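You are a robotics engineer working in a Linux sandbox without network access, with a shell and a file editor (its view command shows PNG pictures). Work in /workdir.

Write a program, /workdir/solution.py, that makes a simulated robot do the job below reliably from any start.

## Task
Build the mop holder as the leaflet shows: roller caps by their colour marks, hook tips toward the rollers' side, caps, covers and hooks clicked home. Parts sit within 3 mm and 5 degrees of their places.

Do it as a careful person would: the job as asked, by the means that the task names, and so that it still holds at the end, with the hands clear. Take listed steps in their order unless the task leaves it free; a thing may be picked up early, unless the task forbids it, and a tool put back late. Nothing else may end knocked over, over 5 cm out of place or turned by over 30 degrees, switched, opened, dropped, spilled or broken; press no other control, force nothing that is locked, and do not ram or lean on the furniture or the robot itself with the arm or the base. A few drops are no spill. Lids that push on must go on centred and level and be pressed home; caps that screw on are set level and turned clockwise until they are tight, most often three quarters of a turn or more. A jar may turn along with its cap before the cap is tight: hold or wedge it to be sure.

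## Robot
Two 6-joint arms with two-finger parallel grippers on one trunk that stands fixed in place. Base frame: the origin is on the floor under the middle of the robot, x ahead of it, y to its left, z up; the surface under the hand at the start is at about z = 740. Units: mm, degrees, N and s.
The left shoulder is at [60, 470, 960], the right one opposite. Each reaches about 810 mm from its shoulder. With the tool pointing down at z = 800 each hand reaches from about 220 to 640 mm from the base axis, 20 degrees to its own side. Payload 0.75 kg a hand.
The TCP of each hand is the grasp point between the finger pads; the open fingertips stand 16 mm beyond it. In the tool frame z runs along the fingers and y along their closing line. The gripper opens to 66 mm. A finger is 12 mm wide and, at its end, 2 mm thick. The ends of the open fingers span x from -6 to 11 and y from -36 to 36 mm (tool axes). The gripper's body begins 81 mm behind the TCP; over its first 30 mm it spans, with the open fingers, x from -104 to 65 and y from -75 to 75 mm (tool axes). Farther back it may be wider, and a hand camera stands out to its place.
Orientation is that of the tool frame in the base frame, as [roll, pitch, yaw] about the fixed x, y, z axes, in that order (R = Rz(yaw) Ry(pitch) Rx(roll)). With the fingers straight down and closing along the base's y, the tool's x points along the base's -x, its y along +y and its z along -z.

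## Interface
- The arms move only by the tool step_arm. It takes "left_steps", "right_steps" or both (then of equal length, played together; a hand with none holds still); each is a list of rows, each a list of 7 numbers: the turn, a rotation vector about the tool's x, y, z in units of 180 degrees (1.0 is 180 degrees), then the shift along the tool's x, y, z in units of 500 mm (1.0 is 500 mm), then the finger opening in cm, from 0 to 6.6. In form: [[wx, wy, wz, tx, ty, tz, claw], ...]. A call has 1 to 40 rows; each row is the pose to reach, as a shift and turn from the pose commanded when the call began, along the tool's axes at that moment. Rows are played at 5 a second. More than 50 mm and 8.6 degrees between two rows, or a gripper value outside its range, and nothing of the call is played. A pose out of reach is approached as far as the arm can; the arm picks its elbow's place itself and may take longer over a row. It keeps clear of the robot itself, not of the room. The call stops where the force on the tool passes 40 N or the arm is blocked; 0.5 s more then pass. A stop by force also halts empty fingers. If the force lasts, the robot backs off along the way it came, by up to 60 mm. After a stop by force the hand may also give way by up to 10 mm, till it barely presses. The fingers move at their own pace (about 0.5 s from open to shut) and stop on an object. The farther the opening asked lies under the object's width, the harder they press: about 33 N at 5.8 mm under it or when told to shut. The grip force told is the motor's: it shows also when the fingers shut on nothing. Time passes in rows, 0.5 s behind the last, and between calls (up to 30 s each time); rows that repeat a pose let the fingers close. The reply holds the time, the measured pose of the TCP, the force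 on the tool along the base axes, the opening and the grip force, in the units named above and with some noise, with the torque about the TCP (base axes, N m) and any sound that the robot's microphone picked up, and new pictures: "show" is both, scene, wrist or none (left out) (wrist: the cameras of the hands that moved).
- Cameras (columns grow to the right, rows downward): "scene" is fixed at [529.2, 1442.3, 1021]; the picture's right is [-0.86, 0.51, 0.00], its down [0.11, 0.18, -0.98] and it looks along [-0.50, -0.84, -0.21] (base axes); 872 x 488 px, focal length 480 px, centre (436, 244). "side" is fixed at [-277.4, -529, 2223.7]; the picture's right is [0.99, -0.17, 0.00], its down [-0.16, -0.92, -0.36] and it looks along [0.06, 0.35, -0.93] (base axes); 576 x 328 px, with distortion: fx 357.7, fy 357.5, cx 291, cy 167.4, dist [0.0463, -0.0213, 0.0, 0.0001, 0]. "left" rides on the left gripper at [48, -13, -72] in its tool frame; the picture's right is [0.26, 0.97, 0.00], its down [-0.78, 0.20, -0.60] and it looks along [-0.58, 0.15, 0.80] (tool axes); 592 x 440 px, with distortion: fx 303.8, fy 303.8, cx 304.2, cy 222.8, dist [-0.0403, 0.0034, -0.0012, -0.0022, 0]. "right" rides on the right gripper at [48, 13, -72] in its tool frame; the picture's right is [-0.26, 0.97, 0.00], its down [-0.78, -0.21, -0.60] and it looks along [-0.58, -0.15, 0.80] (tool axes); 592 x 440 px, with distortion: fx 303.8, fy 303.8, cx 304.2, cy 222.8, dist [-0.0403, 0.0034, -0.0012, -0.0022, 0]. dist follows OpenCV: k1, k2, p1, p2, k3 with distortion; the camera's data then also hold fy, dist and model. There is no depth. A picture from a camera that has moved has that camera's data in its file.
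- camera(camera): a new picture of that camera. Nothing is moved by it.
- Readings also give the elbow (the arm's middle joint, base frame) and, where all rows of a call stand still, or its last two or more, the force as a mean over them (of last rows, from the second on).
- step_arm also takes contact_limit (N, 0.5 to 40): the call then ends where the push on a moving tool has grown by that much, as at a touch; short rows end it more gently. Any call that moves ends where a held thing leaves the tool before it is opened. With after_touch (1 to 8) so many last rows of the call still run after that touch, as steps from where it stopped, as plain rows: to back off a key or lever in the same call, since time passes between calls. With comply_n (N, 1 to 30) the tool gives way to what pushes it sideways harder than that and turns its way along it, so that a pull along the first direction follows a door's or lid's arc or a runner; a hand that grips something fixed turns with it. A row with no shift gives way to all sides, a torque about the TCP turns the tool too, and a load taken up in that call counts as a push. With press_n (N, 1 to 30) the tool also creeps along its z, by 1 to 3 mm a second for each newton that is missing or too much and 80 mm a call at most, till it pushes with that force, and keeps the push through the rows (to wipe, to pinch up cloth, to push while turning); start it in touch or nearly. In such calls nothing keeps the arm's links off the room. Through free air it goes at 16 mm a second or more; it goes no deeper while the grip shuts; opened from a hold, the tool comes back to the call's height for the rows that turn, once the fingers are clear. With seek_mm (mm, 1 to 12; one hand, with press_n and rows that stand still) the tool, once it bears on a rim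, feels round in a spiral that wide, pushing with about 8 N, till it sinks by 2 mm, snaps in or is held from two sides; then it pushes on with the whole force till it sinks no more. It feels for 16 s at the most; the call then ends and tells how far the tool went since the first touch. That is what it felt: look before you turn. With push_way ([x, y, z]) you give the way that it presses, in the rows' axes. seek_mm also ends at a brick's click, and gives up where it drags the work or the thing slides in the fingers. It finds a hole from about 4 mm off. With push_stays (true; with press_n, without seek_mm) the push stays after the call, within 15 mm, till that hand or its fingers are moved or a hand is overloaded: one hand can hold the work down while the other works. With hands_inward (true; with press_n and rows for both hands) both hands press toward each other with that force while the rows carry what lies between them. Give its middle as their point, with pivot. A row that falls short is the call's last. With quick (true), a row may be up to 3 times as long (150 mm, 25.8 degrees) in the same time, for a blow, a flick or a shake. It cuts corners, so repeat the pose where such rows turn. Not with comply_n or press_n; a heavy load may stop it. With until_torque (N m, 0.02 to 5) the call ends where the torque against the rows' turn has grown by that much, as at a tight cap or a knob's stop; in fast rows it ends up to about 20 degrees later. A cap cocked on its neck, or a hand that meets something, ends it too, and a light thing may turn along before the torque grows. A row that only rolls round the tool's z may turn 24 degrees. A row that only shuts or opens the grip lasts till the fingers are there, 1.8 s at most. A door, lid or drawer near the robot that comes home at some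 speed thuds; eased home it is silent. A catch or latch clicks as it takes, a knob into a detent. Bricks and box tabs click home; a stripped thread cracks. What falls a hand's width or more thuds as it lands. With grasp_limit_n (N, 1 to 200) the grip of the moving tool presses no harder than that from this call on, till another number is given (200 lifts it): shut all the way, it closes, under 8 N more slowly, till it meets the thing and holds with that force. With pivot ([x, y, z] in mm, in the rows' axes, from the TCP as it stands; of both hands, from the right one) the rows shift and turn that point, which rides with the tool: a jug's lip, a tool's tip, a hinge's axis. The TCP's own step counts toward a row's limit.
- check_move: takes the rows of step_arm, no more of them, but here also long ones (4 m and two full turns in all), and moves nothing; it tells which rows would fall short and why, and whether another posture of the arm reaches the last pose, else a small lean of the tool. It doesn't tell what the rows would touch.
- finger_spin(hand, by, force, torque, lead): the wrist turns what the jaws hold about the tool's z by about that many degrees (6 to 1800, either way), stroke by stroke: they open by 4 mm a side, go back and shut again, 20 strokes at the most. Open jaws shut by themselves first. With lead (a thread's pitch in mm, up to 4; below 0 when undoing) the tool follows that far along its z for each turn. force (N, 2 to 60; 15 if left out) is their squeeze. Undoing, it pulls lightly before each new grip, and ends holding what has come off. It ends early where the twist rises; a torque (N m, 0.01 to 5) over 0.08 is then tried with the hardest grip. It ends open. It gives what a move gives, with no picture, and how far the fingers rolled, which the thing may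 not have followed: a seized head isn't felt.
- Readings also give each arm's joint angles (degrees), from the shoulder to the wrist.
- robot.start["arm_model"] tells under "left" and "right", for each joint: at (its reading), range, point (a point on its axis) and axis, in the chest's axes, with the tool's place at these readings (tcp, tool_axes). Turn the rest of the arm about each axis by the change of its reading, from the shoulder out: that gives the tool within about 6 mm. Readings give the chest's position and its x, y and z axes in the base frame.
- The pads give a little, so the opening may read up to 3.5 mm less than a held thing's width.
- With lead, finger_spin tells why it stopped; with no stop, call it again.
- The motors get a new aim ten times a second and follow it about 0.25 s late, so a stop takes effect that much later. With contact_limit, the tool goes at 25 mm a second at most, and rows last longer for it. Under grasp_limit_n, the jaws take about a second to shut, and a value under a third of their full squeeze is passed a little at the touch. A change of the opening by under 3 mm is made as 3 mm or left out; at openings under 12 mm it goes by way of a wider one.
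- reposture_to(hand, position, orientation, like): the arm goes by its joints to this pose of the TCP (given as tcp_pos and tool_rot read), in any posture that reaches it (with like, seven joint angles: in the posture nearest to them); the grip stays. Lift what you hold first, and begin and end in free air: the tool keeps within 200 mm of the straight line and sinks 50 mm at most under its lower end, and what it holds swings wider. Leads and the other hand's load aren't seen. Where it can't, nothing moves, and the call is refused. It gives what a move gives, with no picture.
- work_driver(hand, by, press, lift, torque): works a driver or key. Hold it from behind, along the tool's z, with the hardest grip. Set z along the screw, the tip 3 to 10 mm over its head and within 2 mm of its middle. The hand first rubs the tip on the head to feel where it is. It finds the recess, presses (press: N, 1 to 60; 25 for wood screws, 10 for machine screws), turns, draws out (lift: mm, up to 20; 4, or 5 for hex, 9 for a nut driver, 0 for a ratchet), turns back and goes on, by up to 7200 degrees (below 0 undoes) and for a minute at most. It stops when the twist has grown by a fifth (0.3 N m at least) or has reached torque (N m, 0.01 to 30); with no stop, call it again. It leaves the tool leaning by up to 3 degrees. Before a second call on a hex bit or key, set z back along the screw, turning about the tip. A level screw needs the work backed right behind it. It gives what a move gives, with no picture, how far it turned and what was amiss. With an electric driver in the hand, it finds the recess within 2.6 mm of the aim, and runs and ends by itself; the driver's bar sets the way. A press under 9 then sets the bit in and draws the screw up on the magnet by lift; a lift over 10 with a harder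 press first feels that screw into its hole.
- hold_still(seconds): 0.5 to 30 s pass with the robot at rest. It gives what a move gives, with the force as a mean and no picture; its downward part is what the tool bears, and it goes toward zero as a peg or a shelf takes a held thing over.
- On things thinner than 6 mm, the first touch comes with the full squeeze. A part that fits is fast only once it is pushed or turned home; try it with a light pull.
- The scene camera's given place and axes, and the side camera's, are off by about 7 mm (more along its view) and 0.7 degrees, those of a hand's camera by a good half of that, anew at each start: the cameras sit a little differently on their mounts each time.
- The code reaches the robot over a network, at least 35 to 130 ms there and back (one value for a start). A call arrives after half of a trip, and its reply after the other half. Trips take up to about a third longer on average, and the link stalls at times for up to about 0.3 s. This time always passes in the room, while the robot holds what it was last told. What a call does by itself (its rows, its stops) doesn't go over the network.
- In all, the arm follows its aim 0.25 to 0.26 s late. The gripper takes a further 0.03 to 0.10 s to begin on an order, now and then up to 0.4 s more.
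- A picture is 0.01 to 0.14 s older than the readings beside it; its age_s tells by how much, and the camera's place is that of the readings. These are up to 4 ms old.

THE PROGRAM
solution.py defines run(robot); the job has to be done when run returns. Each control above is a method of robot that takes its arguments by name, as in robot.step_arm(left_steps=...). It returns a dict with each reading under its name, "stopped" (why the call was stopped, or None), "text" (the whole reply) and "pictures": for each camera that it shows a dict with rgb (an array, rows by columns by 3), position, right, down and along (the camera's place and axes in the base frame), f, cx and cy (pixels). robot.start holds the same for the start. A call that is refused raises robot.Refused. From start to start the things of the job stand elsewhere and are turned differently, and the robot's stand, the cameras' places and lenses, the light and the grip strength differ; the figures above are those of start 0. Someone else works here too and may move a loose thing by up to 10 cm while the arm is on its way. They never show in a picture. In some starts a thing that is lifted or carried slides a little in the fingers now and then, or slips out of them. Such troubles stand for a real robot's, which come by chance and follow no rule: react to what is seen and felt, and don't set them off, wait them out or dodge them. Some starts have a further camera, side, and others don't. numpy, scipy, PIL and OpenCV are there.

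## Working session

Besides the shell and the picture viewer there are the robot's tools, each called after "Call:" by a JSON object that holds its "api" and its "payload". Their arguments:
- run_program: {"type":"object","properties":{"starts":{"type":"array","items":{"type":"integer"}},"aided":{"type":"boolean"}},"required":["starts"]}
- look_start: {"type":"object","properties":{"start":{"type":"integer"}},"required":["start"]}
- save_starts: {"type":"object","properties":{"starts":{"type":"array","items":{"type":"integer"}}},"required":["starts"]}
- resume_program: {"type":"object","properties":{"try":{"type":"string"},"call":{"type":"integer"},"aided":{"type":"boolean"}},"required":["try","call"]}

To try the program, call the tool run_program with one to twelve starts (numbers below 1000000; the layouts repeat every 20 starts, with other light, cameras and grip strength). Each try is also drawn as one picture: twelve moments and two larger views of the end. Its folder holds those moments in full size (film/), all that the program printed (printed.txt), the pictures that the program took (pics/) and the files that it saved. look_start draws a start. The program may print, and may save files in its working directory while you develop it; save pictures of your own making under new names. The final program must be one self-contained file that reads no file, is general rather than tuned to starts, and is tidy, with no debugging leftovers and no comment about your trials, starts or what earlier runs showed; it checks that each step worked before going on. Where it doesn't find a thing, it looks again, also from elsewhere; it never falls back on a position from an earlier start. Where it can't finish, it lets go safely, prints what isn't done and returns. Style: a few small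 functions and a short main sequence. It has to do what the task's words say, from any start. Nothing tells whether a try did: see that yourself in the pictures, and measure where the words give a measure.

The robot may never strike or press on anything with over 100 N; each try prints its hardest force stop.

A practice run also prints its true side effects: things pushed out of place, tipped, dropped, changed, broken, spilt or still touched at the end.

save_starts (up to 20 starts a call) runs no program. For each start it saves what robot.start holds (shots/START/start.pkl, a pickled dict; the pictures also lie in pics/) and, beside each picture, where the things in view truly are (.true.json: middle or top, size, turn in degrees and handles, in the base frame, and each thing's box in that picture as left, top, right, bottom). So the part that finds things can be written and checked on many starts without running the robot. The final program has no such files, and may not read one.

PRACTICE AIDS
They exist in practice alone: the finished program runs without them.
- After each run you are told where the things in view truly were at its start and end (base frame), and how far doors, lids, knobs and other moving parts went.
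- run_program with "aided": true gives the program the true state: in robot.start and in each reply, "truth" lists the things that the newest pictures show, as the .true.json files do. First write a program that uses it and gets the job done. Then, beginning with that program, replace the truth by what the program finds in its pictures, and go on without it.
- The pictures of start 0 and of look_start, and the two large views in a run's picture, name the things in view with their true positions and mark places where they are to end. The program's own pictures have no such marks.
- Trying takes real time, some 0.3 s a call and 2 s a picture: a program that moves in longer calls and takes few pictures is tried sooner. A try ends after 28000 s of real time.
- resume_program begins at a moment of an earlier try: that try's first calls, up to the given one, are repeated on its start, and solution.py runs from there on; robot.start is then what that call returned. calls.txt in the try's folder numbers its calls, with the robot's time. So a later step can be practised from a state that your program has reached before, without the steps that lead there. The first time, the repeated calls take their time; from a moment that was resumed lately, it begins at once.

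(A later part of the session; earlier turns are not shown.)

View /workdir/runs/029_start127/film.png

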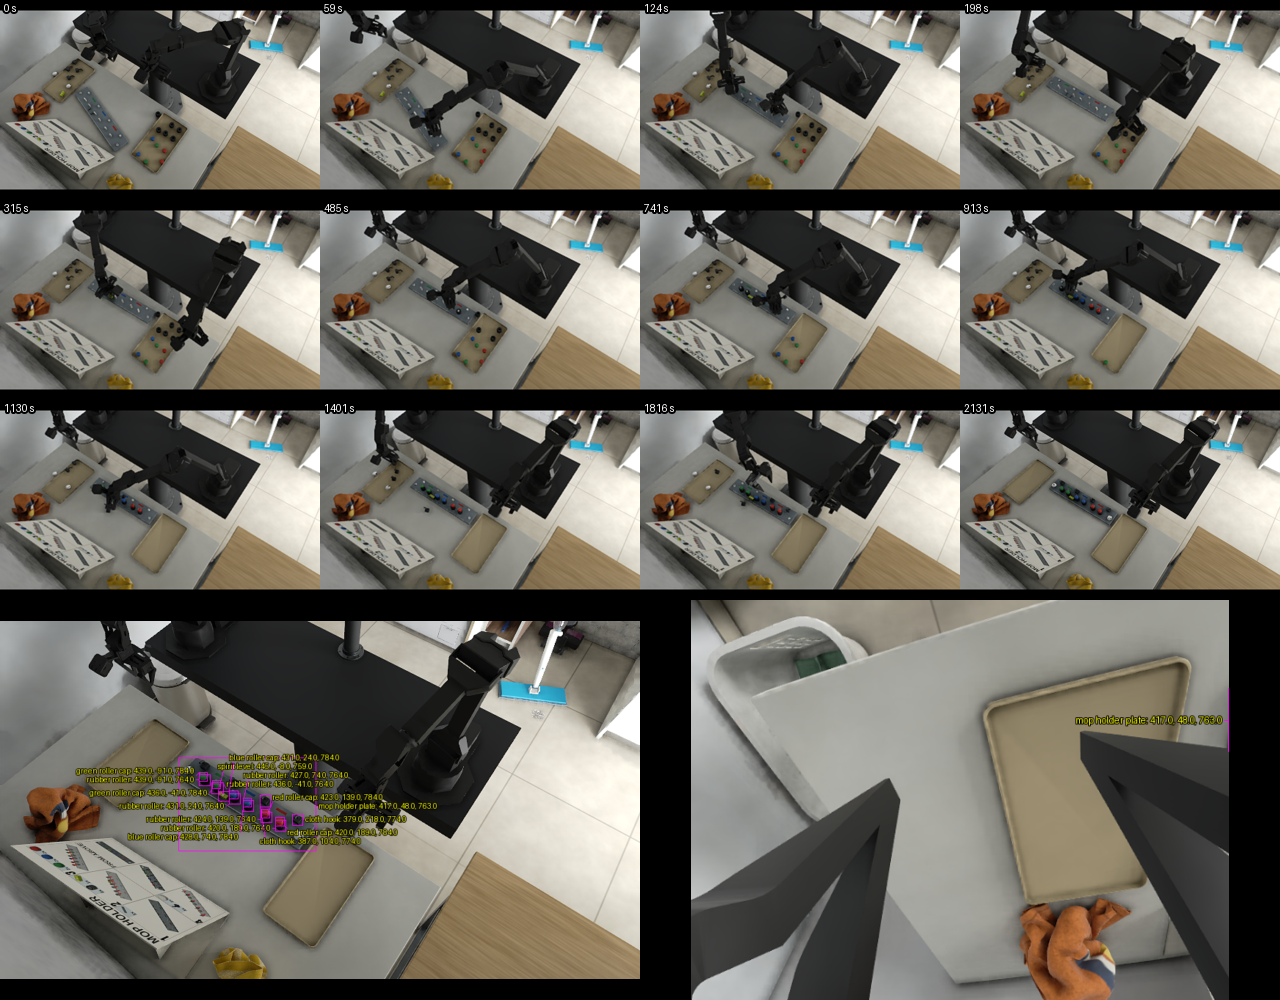

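```bash
cd /workdir && wc -l core.py find.py job.py && cat job.py
```

```text
  645 core.py
  128 find.py
  594 job.py
 1367 total
from find import *  #X

# ---------------------------------------------------------------- the bench

LEVELS = np.array([741, 745, 749, 753, 757, 762, 769, 777, 786, 793, 800])
SLAB = block(0, 0, (450, 90, 0))
STAND_X = 178  # the front of the robot's stand


@lru_cache
def hand_points(opening):
    """Points on the underside of the fingers and of the gripper's body, in the tool's frame."""
    t = np.array([0, .1, .2, .35, .5, .7, 1])[:, None, None]
    finger = (FINGER[:4] * (1 - t) + FINGER[4:] * t).reshape(-1, 3)
    finger = np.vstack([finger, (finger[::2] + finger[1::2]) / 2]) + [0, opening / 2, 0]
    body = [(x, y, -77) for x in np.linspace(-104, 65, 12) for y in np.linspace(-75, 75, 11)]
    return np.vstack([finger, finger * [1, -1, 1], body])


class Terrain:
    """For several heights, how far each cell of the table is from anything that reaches higher."""

    def __init__(self, heights):
        self.gaps = np.array([cv2.distanceTransform(np.uint8(heights < z), cv2.DIST_L2, 3) for z in LEVELS])

    def crowding(self, points, margin=4):
        """By how much, in all, points come nearer than margin to things."""
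        i, j = np.clip(np.round(points[:, :2] - CORNER).astype(int), 0, np.array(CELLS) - 1).T
        level = np.searchsorted(LEVELS, points[:, 2]) - 1
        return np.maximum(margin - self.gaps[level, i, j] * (level >= 0), 0).sum()


class Bench(Tracker):
    """The trays, the loose parts and the parts already mounted."""

    def __init__(self, robot):
        super().__init__(robot)
        self.trays, self.loose, self.misses, self.tour = {}, [], [], cycle(TOUR)

    def clicks(self):
        return sum(arm.clicks for arm in self.arms)

    def floor(self, near=35, far=110, aside=150):
        """A map of the height at which parts rest, and zero away from the trays and the table between them."""
        heights = np.zeros(CELLS, np.float32)
        outline = block((far - near) / 2, 0, (300 + near + far, 168 + 2 * aside, 0))
        paint(heights, np.vstack([apply(tray, outline) for tray in self.trays.values()]), TABLE)
        for tray in self.trays.values():
            paint(heights, apply(tray, block(0, 0, (298, 166, 0))), TRAY_FLOOR)
        return paint(heights, apply(self.plate(), SLAB), PLATE_TOP)

    def terrain(self, without=None):
        heights = np.full(CELLS, TABLE, np.float32)
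        for tray in self.trays.values():
            paint(heights, apply(tray, block(0, 0, (300, 168, 0))), PLATE_TOP)
            paint(heights, apply(tray, block(0, 0, (290, 158, 0))), TRAY_FLOOR)
        solids = moved(self.plate(), [(None, SLAB)] + PLATE + self.placed)
        solids += [solid for part in self.loose if part is not without for solid in moved(part.pose, HULLS[part.kind])]
        for _, points in sorted(solids, key=lambda solid: solid[1][:, 2].max()):
            paint(heights, points, points[:, 2].max())
        return Terrain(heights + 100 * (GRID[..., 0] < STAND_X))

    def travel(self, arm, goal, claw=None):
        """Gets the other hand out of the way unless it grips, then leads this one to a pose."""
        for other in self.arms:
            if other is not arm and other.claw and tip(other.pose())[1] * other.sign < 300:
                self.park(other)
        self.lead(arm, goal, claw)

    def lead(self, arm, goal, claw=None):
        """Takes the hand and its load over all that is in the way to a pose."""
        terrain, start = self.terrain(), arm.pose()
        if norm(untwist(inv(start) @ goal)) < 25:
            return arm.glide(goal, 6, claw)
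        points = np.vstack([hand_points(arm.claw if claw is None else claw), *([arm.load.points()] if arm.load else [])])
        for top in max(tip(start)[2], tip(goal)[2]) + np.arange(0, 120, 6):
            way = arm.arc(above(start, top - tip(start)[2]), above(goal, top - tip(goal)[2]))
            if not any(terrain.crowding(apply(above(pose, -8), points), 12) for pose in way):
                break
        if top > tip(start)[2] + 3 and tip(start)[2] < 830:
            arm.glide(way[0], 14)
        arm.go(way[1:] + way[-1:] + between(way[-1], goal, 10), claw)

    def park(self, arm):
        self.lead(arm, hand_at((330, 400 * arm.sign, 900), 0))

    def look_at(self, arm, point, distance, yaw, lean):
        goal = arm.sight(point, distance, yaw, lean)
        if goal is not None:
            self.travel(arm, goal, None if arm.load else 66)
        return arm.look()

    def find_plate(self, arm):
        """Looks for the plate from above, first where it was."""
        self.doubt_plate(5)
        for (x, y), distance in zip(((0, 40), (0, 0), (80, 60), (-60, 60), (40, -90)), (270, 350, 350, 350, 380)):
            point = self.plate()[:3, 3] + (x, y * arm.sign, 0)
            if self.see_plate(self.look_at(arm, point, distance, arm.heading(point) / 2, -10)) is not None:
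                return
        raise Stuck('the plate was not found')

    def check_plate(self, arm):
        """Looks where the plate has got to after it was touched."""
        self.doubt_plate(2)
        if self.see_plate(arm.look()) is None:
            self.find_plate(arm)

    def free_floor(self, plan):
        taken = plan.draw(np.zeros(CELLS, np.uint8), self.plate(), PLATE + self.placed, 1)
        return self.floor() * (cv2.dilate(taken, disc(13)) == 0)

    def notice(self, view):
        """Replaces what was known of the loose parts within a view by what it shows."""
        plan = Plan(view)
        found = plan.parts(self.free_floor(plan))
        note(view, *[part.fit for part in found], floor=(dict(self.trays), self.plate(), list(self.placed)))  #D
        self.loose = [part for part in self.loose if not plan.shows(part)]
        for new in found:
            new.sure = new.kind != 'stray' and plan.shows(new)
            same = [part for part in self.loose if norm(new.middle() - part.middle()) < 15 and part not in found]
            if new.sure or not any(part.sure for part in same):
                self.loose = [part for part in self.loose if part not in same] + [new]
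        say('   sees', ' '.join('%s%s(%d,%d)%d/%d%s' % (p.kind[:2], '' if upright(p.pose) else '_', *p.middle()[:2], 99 * p.fit.share, 99 * p.fill, '' if p.sure else '?') for p in found))  #D


# ---------------------------------------------------------------- planning

SPARE = 8


def twins(kind, pose):
    """The poses that a part's symmetry makes equal to this one."""
    return [pose @ turn(2, angle) for angle in range(0, 360, dict(hook=360, level=180).get(kind, 15))]


def grips(kind, leans):
    """Poses of the hand on a part, in the part's frame."""
    return [hand_at((0, 0, MIDDLES[kind]), yaw, lean) @ shift(0, 0, 3.5)
            for yaw in range(0, 360, 90 if kind == 'hook' else 360) for lean in leans]


def effort(arm, terrain, hand, opening):
    """How awkward a pose of the opened hand is; infinite where it is out of reach."""
    if abs(hand[2, 1]) > .2 or not -.7 < hand[2, 0] < .52 or hand[2, 2] > 0:
        return np.inf
    q = arm.joints(hand)
    room = min((q - LOWEST).min(), (HIGHEST - q).min())
    if room < 3 or apply(hand, (0, 0, -200))[0] < 215:
        return np.inf
    return (terrain.crowding(apply(hand, hand_points(opening))) + max(75 - q[2], 0) ** 2 / 40
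            + abs(q[5] - q[3]) / 30 + 6 * hand[2, 0] ** 2 + max(15 - room, 0) / 2)


class Move:
    """One carry: its effort, the arm, the part, the grip on it, and the part's pose before and after."""

    def __init__(self, cost=np.inf, arm=None, part=None, grip=None, start=None, end=None):
        self.cost, self.arm, self.part, self.grip, self.start, self.end = cost, arm, part, grip, start, end
        self.final = False


def cheapest(moves):
    return min([Move(), *moves], key=lambda move: move.cost)


def carries(bench, terrain, part, ends, leans=range(-10, 35, 5)):
    """The ways to carry a part to one of the given poses; ends maps a grip to poses and their further effort."""
    opening = WIDTHS[part.kind] + SPARE
    for arm, grip in product(bench.arms, grips(part.kind, leans)):
        cost, start = min(((effort(arm, terrain, pose @ grip, opening), pose) for pose in twins(part.kind, part.pose)),
                          key=lambda pair: pair[0])
        cost += 30 * sum(norm(untwist(inv(miss) @ start @ grip)) < 12 for miss in bench.misses)
        if part.kind == 'hook' and upright(part.pose):  # it shows best from aslant, its tip along the closing line
            cost += 15 * abs(grip[0, 1]) + max(10 - lean_of(start @ grip), 0)
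        if cost < np.inf:
            for end, further in ends(grip):
                yield Move(cost + further + effort(arm, terrain, end @ grip, opening), arm, part, grip, start, end)


def direct(bench, terrain, part, seat):
    ends = [(pose, 0) for pose in twins(part.kind, bench.plate() @ seat.pose)]
    move = cheapest(carries(bench, terrain, part, lambda grip: ends))
    move.final = True
    return move


def free_spot(bench, terrain, distance, radius):
    """The best place on the table or in a tray with nothing within radius; distance rates the cells."""
    floor = bench.floor(-4, -4, -4)
    gap = np.where(floor == TABLE, terrain.gaps[0], terrain.gaps[1] * (floor == TRAY_FLOOR))
    cramped = 30 * np.maximum(radius - gap, 0) + 8 * np.maximum(STAND_X + 105 - GRID[..., 0], 0) + 1e4 * (gap == 0)
    cell = np.unravel_index(np.argmin(distance + cramped), CELLS)
    return *GRID[cell], floor[cell]


def home_spot(bench, terrain, sign):
    """A roomy place within easy reach of the arm on one side."""
    return free_spot(bench, terrain, norm(GRID - (430, 330 * sign), axis=2), 45)


def grounded(kind, pose):
    """A pose raised or lowered till the part just touches the level of its origin."""
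    return above(pose, pose[2, 3] - Part(kind, pose).points()[:, 2].min())


def tilted(kind, pose, grip, angle):
    """A resting pose tipped about the closing line of a grip, on its lowest edge."""
    axis = (pose @ grip)[:3, 1]
    return grounded(kind, frame(twist(np.r_[0, 0, 0, axis * angle])[:3, :3] @ pose[:3, :3], pose[:3, 3]))


def plan_move(bench, part, seat):
    """The next carry that brings a part nearer to its seat: there, to the other hand, or onto its foot."""
    terrain, kind = bench.terrain(part), part.kind
    move = direct(bench, terrain, part, seat) if upright(part.pose) else Move()
    if move.cost < 22:
        return move
    reach = [norm(GRID - shoulder[:2], axis=2) for shoulder in SHOULDERS.values()]
    spots = [free_spot(bench, terrain, np.maximum(*reach), 36 if kind == 'hook' else 28)]
    if not upright(part.pose):
        spots.append(home_spot(bench, terrain, np.sign(part.pose[1, 3])))
    stops = [flat(*spot, yaw) for spot in spots for yaw in YAWS.get(kind, [0])[::2]]
    stops = [(stop, 20 + min(direct(bench, terrain, Part(kind, stop), seat).cost, 60)) for stop in stops]
    stops = [(twin, further) for stop, further in stops for twin in twins(kind, stop)]
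    if upright(part.pose):
        stops = [(stop, further) for stop, further in stops if further < 80]
        return cheapest([move, *carries(bench, terrain, part, lambda grip: stops)])

    def tipped(grip):
        return [(tilted(kind, stop, grip, -angle * np.sign(grip[2, 0])), further + abs(angle) / 3)
                for stop, further in stops for angle in (18, 26)]
    lying = grounded(kind, frame(part.pose[:3, :3]))
    turned = [(flat(*spots[1], yaw) @ lying, 150 + abs(wrap(yaw + np.degrees(np.arctan2(*lying[1::-1, 2])))) / 10)
              for yaw in range(0, 360, 30)]
    return cheapest([*carries(bench, terrain, part, tipped, (-56, -48, 60, 68)),
                     *carries(bench, terrain, part, lambda grip: turned, (-100, -90, -80, 80, 90, 100))])


# ---------------------------------------------------------------- handling

def last_look(bench, move):
    """Looks at the part from close by; returns it and the hand's pose on it, if it still lies as planned."""
    arm, hand = move.arm, move.start @ move.grip
    bench.notice(bench.look_at(arm, move.part.middle(), 150, heading_of(hand), min(round(lean_of(hand)), 20)))
    for part in bench.loose:
        if part.kind == move.part.kind and part.sure and part is not move.part:
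            for pose in twins(part.kind, part.pose):
                change = untwist(inv(pose) @ move.start)
                if norm(change[:3]) < 8 and norm(change[3:]) < 12:
                    return part, pose @ move.grip
    say('   not there')  #D
    bench.loose = [part for part in bench.loose if part is not move.part]
    return None, hand


def close_on(arm, kind, goal):
    """Lowers the open fingers round a part and shuts them, higher up if they also catch a tray's rim."""
    for lift in (0, 4, 7):
        arm.glide(above(goal, lift + 1), 6)
        arm.settle(above(goal, lift), 1, 1.2, 2, tries=3)
        miss = tip(arm.pose()) - tip(goal)
        excess = (arm.grip(0) if norm(miss[:2]) < 4 and miss[2] < lift + 4.6 else 0) + 1 - WIDTHS[kind]
        say('   pick', miss, 'excess', float(excess), 'RAISED' * bool(lift))  #D
        if not 2.2 <= excess < 6:
            break
        arm.grip(WIDTHS[kind] + SPARE)
    return abs(excess) < 2.2


def pick(bench, move):
    """Grips the part where a last look shows it; tells whether the hand now holds it."""
    arm, kind = move.arm, move.part.kind
    part, goal = last_look(bench, move)
    if part:
        ready = above(goal @ shift(0, 0, -22), 8)
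        bench.travel(arm, ready, WIDTHS[kind] + SPARE)
        arm.settle(ready, 1.2, 6, 2, tries=3)
        if close_on(arm, kind, goal):
            bench.loose.remove(part)
            arm.load = Part(kind, twist(untwist(inv(arm.pose()) @ goal) * [1, 0, 1, 0, 1, 0]) @ inv(move.grip))
            return True
        say('   MISSED')  #D
        let_go(arm, WIDTHS[kind] + SPARE)
        bench.notice(arm.look())
    bench.misses.append(goal)
    return False


def let_go(arm, opening):
    """Opens the fingers a little, draws the hand back and opens it wide."""
    arm.load = None
    arm.grip(opening)
    arm.glide(above(arm.pose() @ shift(0, 0, -24), 26), 8)
    arm.grip(66)


def lower(arm, point, aim, depth=0):
    """Lowers a point of the hand toward the aim till it bears on something; returns the height that is left.

    Just over a rim that stands depth above the aim, it waits till the point is well centred.
    """
    lead = waits = 0
    miss = apply(arm.pose(), point) - aim
    while lead < (3.5 if miss[2] < depth + 3 else 12) and miss[2] > -6:
        gap = miss[2] - depth
        wait = depth and .2 < gap < 2.5 and norm(miss[:2]) > .4 and waits < 6
        drop = 0 if wait else np.clip(min(abs(gap) - 1.5, miss[2]), 1.3, 5)
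        arm.inch(point, np.r_[np.clip(-miss[:2], -2.5, 2.5), -drop])
        before, miss = miss[2], apply(arm.pose(), point) - aim
        sunk, waits = before - miss[2], waits + wait
        lead = np.clip(lead + drop - sunk, 0, 1 if 0 < drop < 2 * sunk else 99)
        say('      lower', miss, lead, arm.reply[arm.side + '_force'])  #D
    return miss[2]


def press(arm, forces):
    """Pushes down harder and harder where the hand is, till something clicks or gives way."""
    clicks, start = arm.clicks, arm.pose()
    for force in forces:
        sunk = tip(start)[2] - tip(arm.pose())[2]
        if arm.clicks > clicks or sunk > 2.5 or not arm.push(above(start, -sunk), force):
            break
        say('      push', force, tip(arm.pose()) - tip(start), arm.reply[arm.side + '_force'])  #D
    arm.push(arm.pose(), 0)


def set_down(bench, arm, end, last_try=False):
    """Stands the held part at a free place, or elsewhere if it meets something there."""
    part = Part(arm.load.kind, end)
    for attempt in range(2):
        bench.travel(arm, above(end @ inv(arm.load.pose), 14))
        if not attempt:
            arm.look()
    foot = arm.load.pose[:3, 3]
    height = lower(arm, foot, end[:3, 3])
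    say('   down', height)  #D
    if height > 7 and not last_try:
        bench.loose.append(Part('stray', flat(*end[:3, 3])))
        arm.glide(above(arm.pose(), 15), 6)
        return put_away(bench, arm)
    let_go(arm, WIDTHS[part.kind] + SPARE)
    if end[2, 2] > .7:
        part.pose = flat(*end[:2, 3], part.points()[:, 2].min(), yaw_of(end))
    bench.loose.append(part)
    bench.notice(arm.look())


def put_away(bench, arm):
    """Stands the held part at a free place on the arm's own side."""
    terrain, load = bench.terrain(), arm.load
    spot, rest = home_spot(bench, terrain, arm.sign), grounded(load.kind, frame((arm.pose() @ load.pose)[:3, :3]))
    end = min((flat(*spot, yaw) @ rest for yaw in range(0, 360, 15)),
              key=lambda end: effort(arm, terrain, end @ inv(load.pose), WIDTHS[load.kind] + SPARE))
    set_down(bench, arm, end, True)


def hover(bench, arm, local, height, claw=None):
    """Brings the hand or its load over a pose given on the plate; returns that pose as it is seen from there."""
    for attempt in range(4):
        goal = bench.plate() @ local
        bench.travel(arm, above(goal @ inv(arm.load.pose) if arm.load else goal, height), claw)
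        plate = bench.see_plate(arm.look())
        seen = frame((bench.plate() @ local)[:3, :3], apply(bench.plate() if plate is None else plate, local[:3, 3]))
        if plate is None and not attempt:
            bench.find_plate(arm)
        elif norm((seen - goal)[:2, 3]) < 6:
            break
    return seen


def thread(arm, goal, depth):
    """Slides the held part onto its peg, feeling round if it meets the rim; tells whether it went on."""
    foot, hand = arm.load.pose[:3, 3], goal @ inv(arm.load.pose)
    arm.glide(above(hand, depth + 7), 3)
    arm.settle(above(hand, depth + 6), 1.5, 3, 1, foot, 3)
    height = lower(arm, foot, goal[:3, 3], depth)
    for degrees in (.5, .75, 1, 1.2):
        if height < .4 * depth:
            break
        arm.wiggle(degrees)
        at = apply(arm.pose(), foot)
        say('      wiggle', degrees, at - goal[:3, 3])  #D
        if at[2] - goal[2, 3] < height - 1:
            height = lower(arm, foot, np.r_[at[:2], goal[2, 3]])
    return height < .4 * depth


def insert(bench, arm, end, seat):
    """Puts the held part on its seat and pushes as hard as the grip holds; tells whether it went on."""
    local, clicks = inv(bench.plate()) @ end, arm.clicks
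    for _ in range(3):
        goal = hover(bench, arm, local, seat.depth + 12)
        if abs(yaw_of(inv(arm.pose() @ arm.load.pose) @ goal)) > 45:
            say('   TWISTED')  #D
            break
        if thread(arm, goal, seat.depth):
            press(arm, (6, 11, 16, 20) if seat.clicks and arm.clicks == clicks else ())
            let_go(arm, WIDTHS[seat.kind] + SPARE)
            bench.check_plate(arm)
            return True
        say('   BLOCKED')  #D
        arm.glide(above(arm.pose(), 12), 4)
        bench.doubt_plate(2)
    return False


def press_home(bench, seat):
    """Presses a part on its seat with the fingertips, astride a hook's stem; tells whether they met the part."""
    terrain, opening = bench.terrain(), 13 * (seat.kind == 'hook')
    top = seat.pose @ shift(0, 0, 15.5)
    hands = [hand_at(top[:3, 3], yaw, lean) @ shift(-min(lean, 4), 0, 0) for lean in range(0, 35, 3)
             for yaw in ((90, 270) if opening else range(0, 360, 15))]
    arm, local = min(product(bench.arms, hands),
                     key=lambda pair: effort(pair[0], terrain, above(bench.plate() @ pair[1], 20), opening))
    goal = hover(bench, arm, local, 45, 66)
    arm.grip(opening)
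    arm.glide(above(goal, 9), 6)
    height = lower(arm, TIP, tip(goal), 3)
    say('   PRESS HOME', arm.side, height, 'lean', lean_of(goal))  #D
    press(arm, (10, 16, 21, 25, 28, 45) if height > -4 else ())
    let_go(arm, opening)
    bench.check_plate(arm)
    return height > -4


# ---------------------------------------------------------------- the job

class Seat:
    """A part's place on the plate, how far it slides on, and whether it clicks home."""

    def __init__(self, kind, at, z, depth, clicks):
        self.kind, self.pose, self.depth, self.clicks = kind, shift(*at, z), depth, clicks


SEATS = ([Seat('level', CRADLE, 0, 5, False)] + [Seat('roller', at, 0, 33, False) for at in AXLES]
         + [Seat(min(MARKS, key=lambda colour: abs(MARKS[colour][0] - at[0])), at, 24.2, 9, True) for at in AXLES]
         + [Seat('hook', at, 0, 10, True) for at in STUDS] + [Seat('cover', at, 0, 8, True) for at in BOSSES])


def calibrate(bench, arm):
    """Finds the camera's place on the hand and the plate, and learns the arm's errors from sights of it."""
    for y in (400, 300, 480):
        if arm.find_mount(arm.look()):
            break
        arm.glide(hand_at((380, y * arm.sign, 950), 0))
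    bench.find_plate(arm)
    for offset, distance, turned, lean in ((60, 230, 35, 0), (130, 170, -30, -10), (130, 150, 20, 10)):
        point = apply(bench.plate(), (offset * arm.sign * np.sign(bench.plate()[1, 0]), 0, 0))
        bench.see_plate(bench.look_at(arm, point, distance, arm.heading(point) + turned * arm.sign, lean))


def find_tray_of(bench, arm):
    for x, y in product((450, 380, 520), (350, 280, 420)):
        point = np.array([x, bench.plate()[1, 3] + y * arm.sign, TABLE])
        tray = find_tray(Plan(bench.look_at(arm, point, 400, -15 * arm.sign, -25)))
        if tray is not None and tray[1, 3] * arm.sign > 0:
            bench.trays[arm.side] = tray
            say(arm.side, 'tray', tray[:2, 3], yaw_of(tray))  #D
            return
    raise Stuck('a tray was not found')


IN_TRAY = (-70, -60), (70, -60), (70, 60), (-70, 60)
ROUND_TRAY = (-100, -190), (-100, -330), (40, -330), (40, -190), (190, -120), (190, 60), (40, 160), (-90, 160)
TOUR = [(hand, point, yaw) for yaw in (-15, -55) for points in (IN_TRAY, ROUND_TRAY) for hand in (0, 1) for point in points]


def survey(bench):
    """Looks for loose parts from the next place of a tour in and round both trays."""
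    hand, (x, y), yaw = next(bench.tour)
    arm = bench.arms[hand]
    tray = bench.trays[arm.side]
    bench.notice(bench.look_at(arm, apply(tray, (x, y * arm.sign, 0)), 260, yaw_of(tray) + yaw * arm.sign, -20))


def hold_axle(bench, arm):
    """Grips the plate's outer axle on the arm's side; returns the hand's pose on the plate."""
    axle = apply(bench.plate(), (140 * arm.sign * np.sign(bench.plate()[1, 0]), 12, 9))
    hands = [hand_at(axle, arm.heading(axle), lean) for lean in range(10, 45, 4)]
    hold = next((hand for hand in hands if arm.room(hand) > 8), hands[-1])
    goal = hover(bench, arm, inv(bench.plate()) @ hold, 55, 40)
    arm.glide(goal, 8)
    arm.settle(goal, 1, 2, 2, tries=3)
    arm.grip(0)
    say(arm.side, 'holds', float(arm.width))  #D
    return inv(bench.plate()) @ arm.pose()


def haul(bench):
    """Draws the plate with both hands to where they reach all of it."""
    trays = list(bench.trays.values())
    middle = np.maximum(np.mean([apply(tray, (-62, 0, 0)) for tray in trays], 0), (STAND_X + 195, -np.inf, 0))
    yaw = np.degrees(np.arctan2(*(trays[0] - trays[1])[1::-1, 3]))
    for _ in range(4):
        if norm(middle[:2] - bench.state[-3:-1]) < 20 and abs((yaw - bench.state[-1] + 90) % 180 - 90) < 5:
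            return
        holds = [(arm, hold_axle(bench, arm)) for arm in bench.arms]
        if all(abs(arm.width - 9.5) < 2 for arm in bench.arms):
            start = bench.state[-3:].copy()
            way = np.r_[middle[:2] - start[:2], (yaw - start[2] + 90) % 180 - 90]
            for share, (arm, hold) in product(np.linspace(0, 1, int(norm(way * [1, 1, 3]) / 22) + 2)[1:], holds):
                bench.state[-3:] = start + way * share
                arm.glide(bench.plate() @ hold)
        bench.doubt_plate(8)
        for arm in bench.arms:
            arm.grip(30)
        for arm in bench.arms:
            let_go(arm, 30)
            bench.check_plate(arm)


def choose(bench, seat):
    """The best next carry for a seat; it looks round as long as no fitting part is known."""
    for _ in range(len(TOUR) + 1):
        move = cheapest(plan_move(bench, part, seat) for part in bench.loose if part.kind == seat.kind)
        if move.arm:
            return move
        say('no move for', seat.kind)  #D
        survey(bench)
    raise Stuck('no %s was found within reach' % seat.kind)


def look_about(bench, arm):
    """Looks for loose parts on the table under the hand."""
    point = np.r_[tip(arm.pose())[:2], TABLE]
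    bench.notice(bench.look_at(arm, point, 220, arm.heading(point), -15))


def carry(bench, move, seat):
    """Makes one carry; tells whether the part is now on its seat."""
    arm = move.arm
    say(seat.kind, seat.pose[:2, 3], move.arm.side, 'cost', move.cost, 'from', move.start[:3, 3], 'to', move.end[:3, 3], 'FINAL' if move.final else '', 'lean', *[lean_of(p @ move.grip) for p in (move.start, move.end)], 'yaw', *[heading_of(p @ move.grip) for p in (move.start, move.end)])  #D
    try:
        if not pick(bench, move):
            return False
        if not move.final:
            set_down(bench, arm, move.end)
        elif insert(bench, arm, move.end, seat):
            return True
        else:
            put_away(bench, arm)
    except Dropped:
        say('DROPPED', tip(arm.pose()))  #D
        look_about(bench, arm)
    return False


def secure(bench, seat, clicks):
    """Presses a seated part till it is heard to click; tells whether it is home, or else has come off."""
    for _ in range(4):
        if not seat.clicks or bench.clicks() > clicks:
            return True
        if not press_home(bench, seat):
            return False
    if bench.clicks() == clicks:
        print('Not done: a %s did not click home' % seat.kind)
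    return True


def mount(bench, seat):
    """Brings a part to its seat, by as many carries as it takes, and sees it home."""
    for _ in range(30):
        move, clicks = choose(bench, seat), bench.clicks()
        if carry(bench, move, seat) and secure(bench, seat, clicks):
            bench.placed += moved(seat.pose, SHAPES[seat.kind])
            say('   RESULT', seat.kind, 'ok')  #D
            return
    raise Stuck('no %s could be mounted' % seat.kind)


def run(robot):
    robot = Rec(robot)  #D
    bench = Bench(robot)
    bench.state[-3:] = 480, 0, -90
    try:
        for arm in bench.arms[::-1]:
            calibrate(bench, arm)
        for arm in bench.arms:
            find_tray_of(bench, arm)
        haul(bench)
        for _ in IN_TRAY * 2:
            survey(bench)
        for seat in SEATS:
            mount(bench, seat)
        note(bench.look_at(bench.arms[1], bench.plate()[:3, 3], 330, 0, -20), final=1)  #D
    except Stuck as reason:
        print('Not done:', reason)
    finally:  #D
        dump()  #D
    for arm in bench.arms:
        if arm.load:
            put_away(bench, arm)
        bench.park(arm)
    dump()  #D
```

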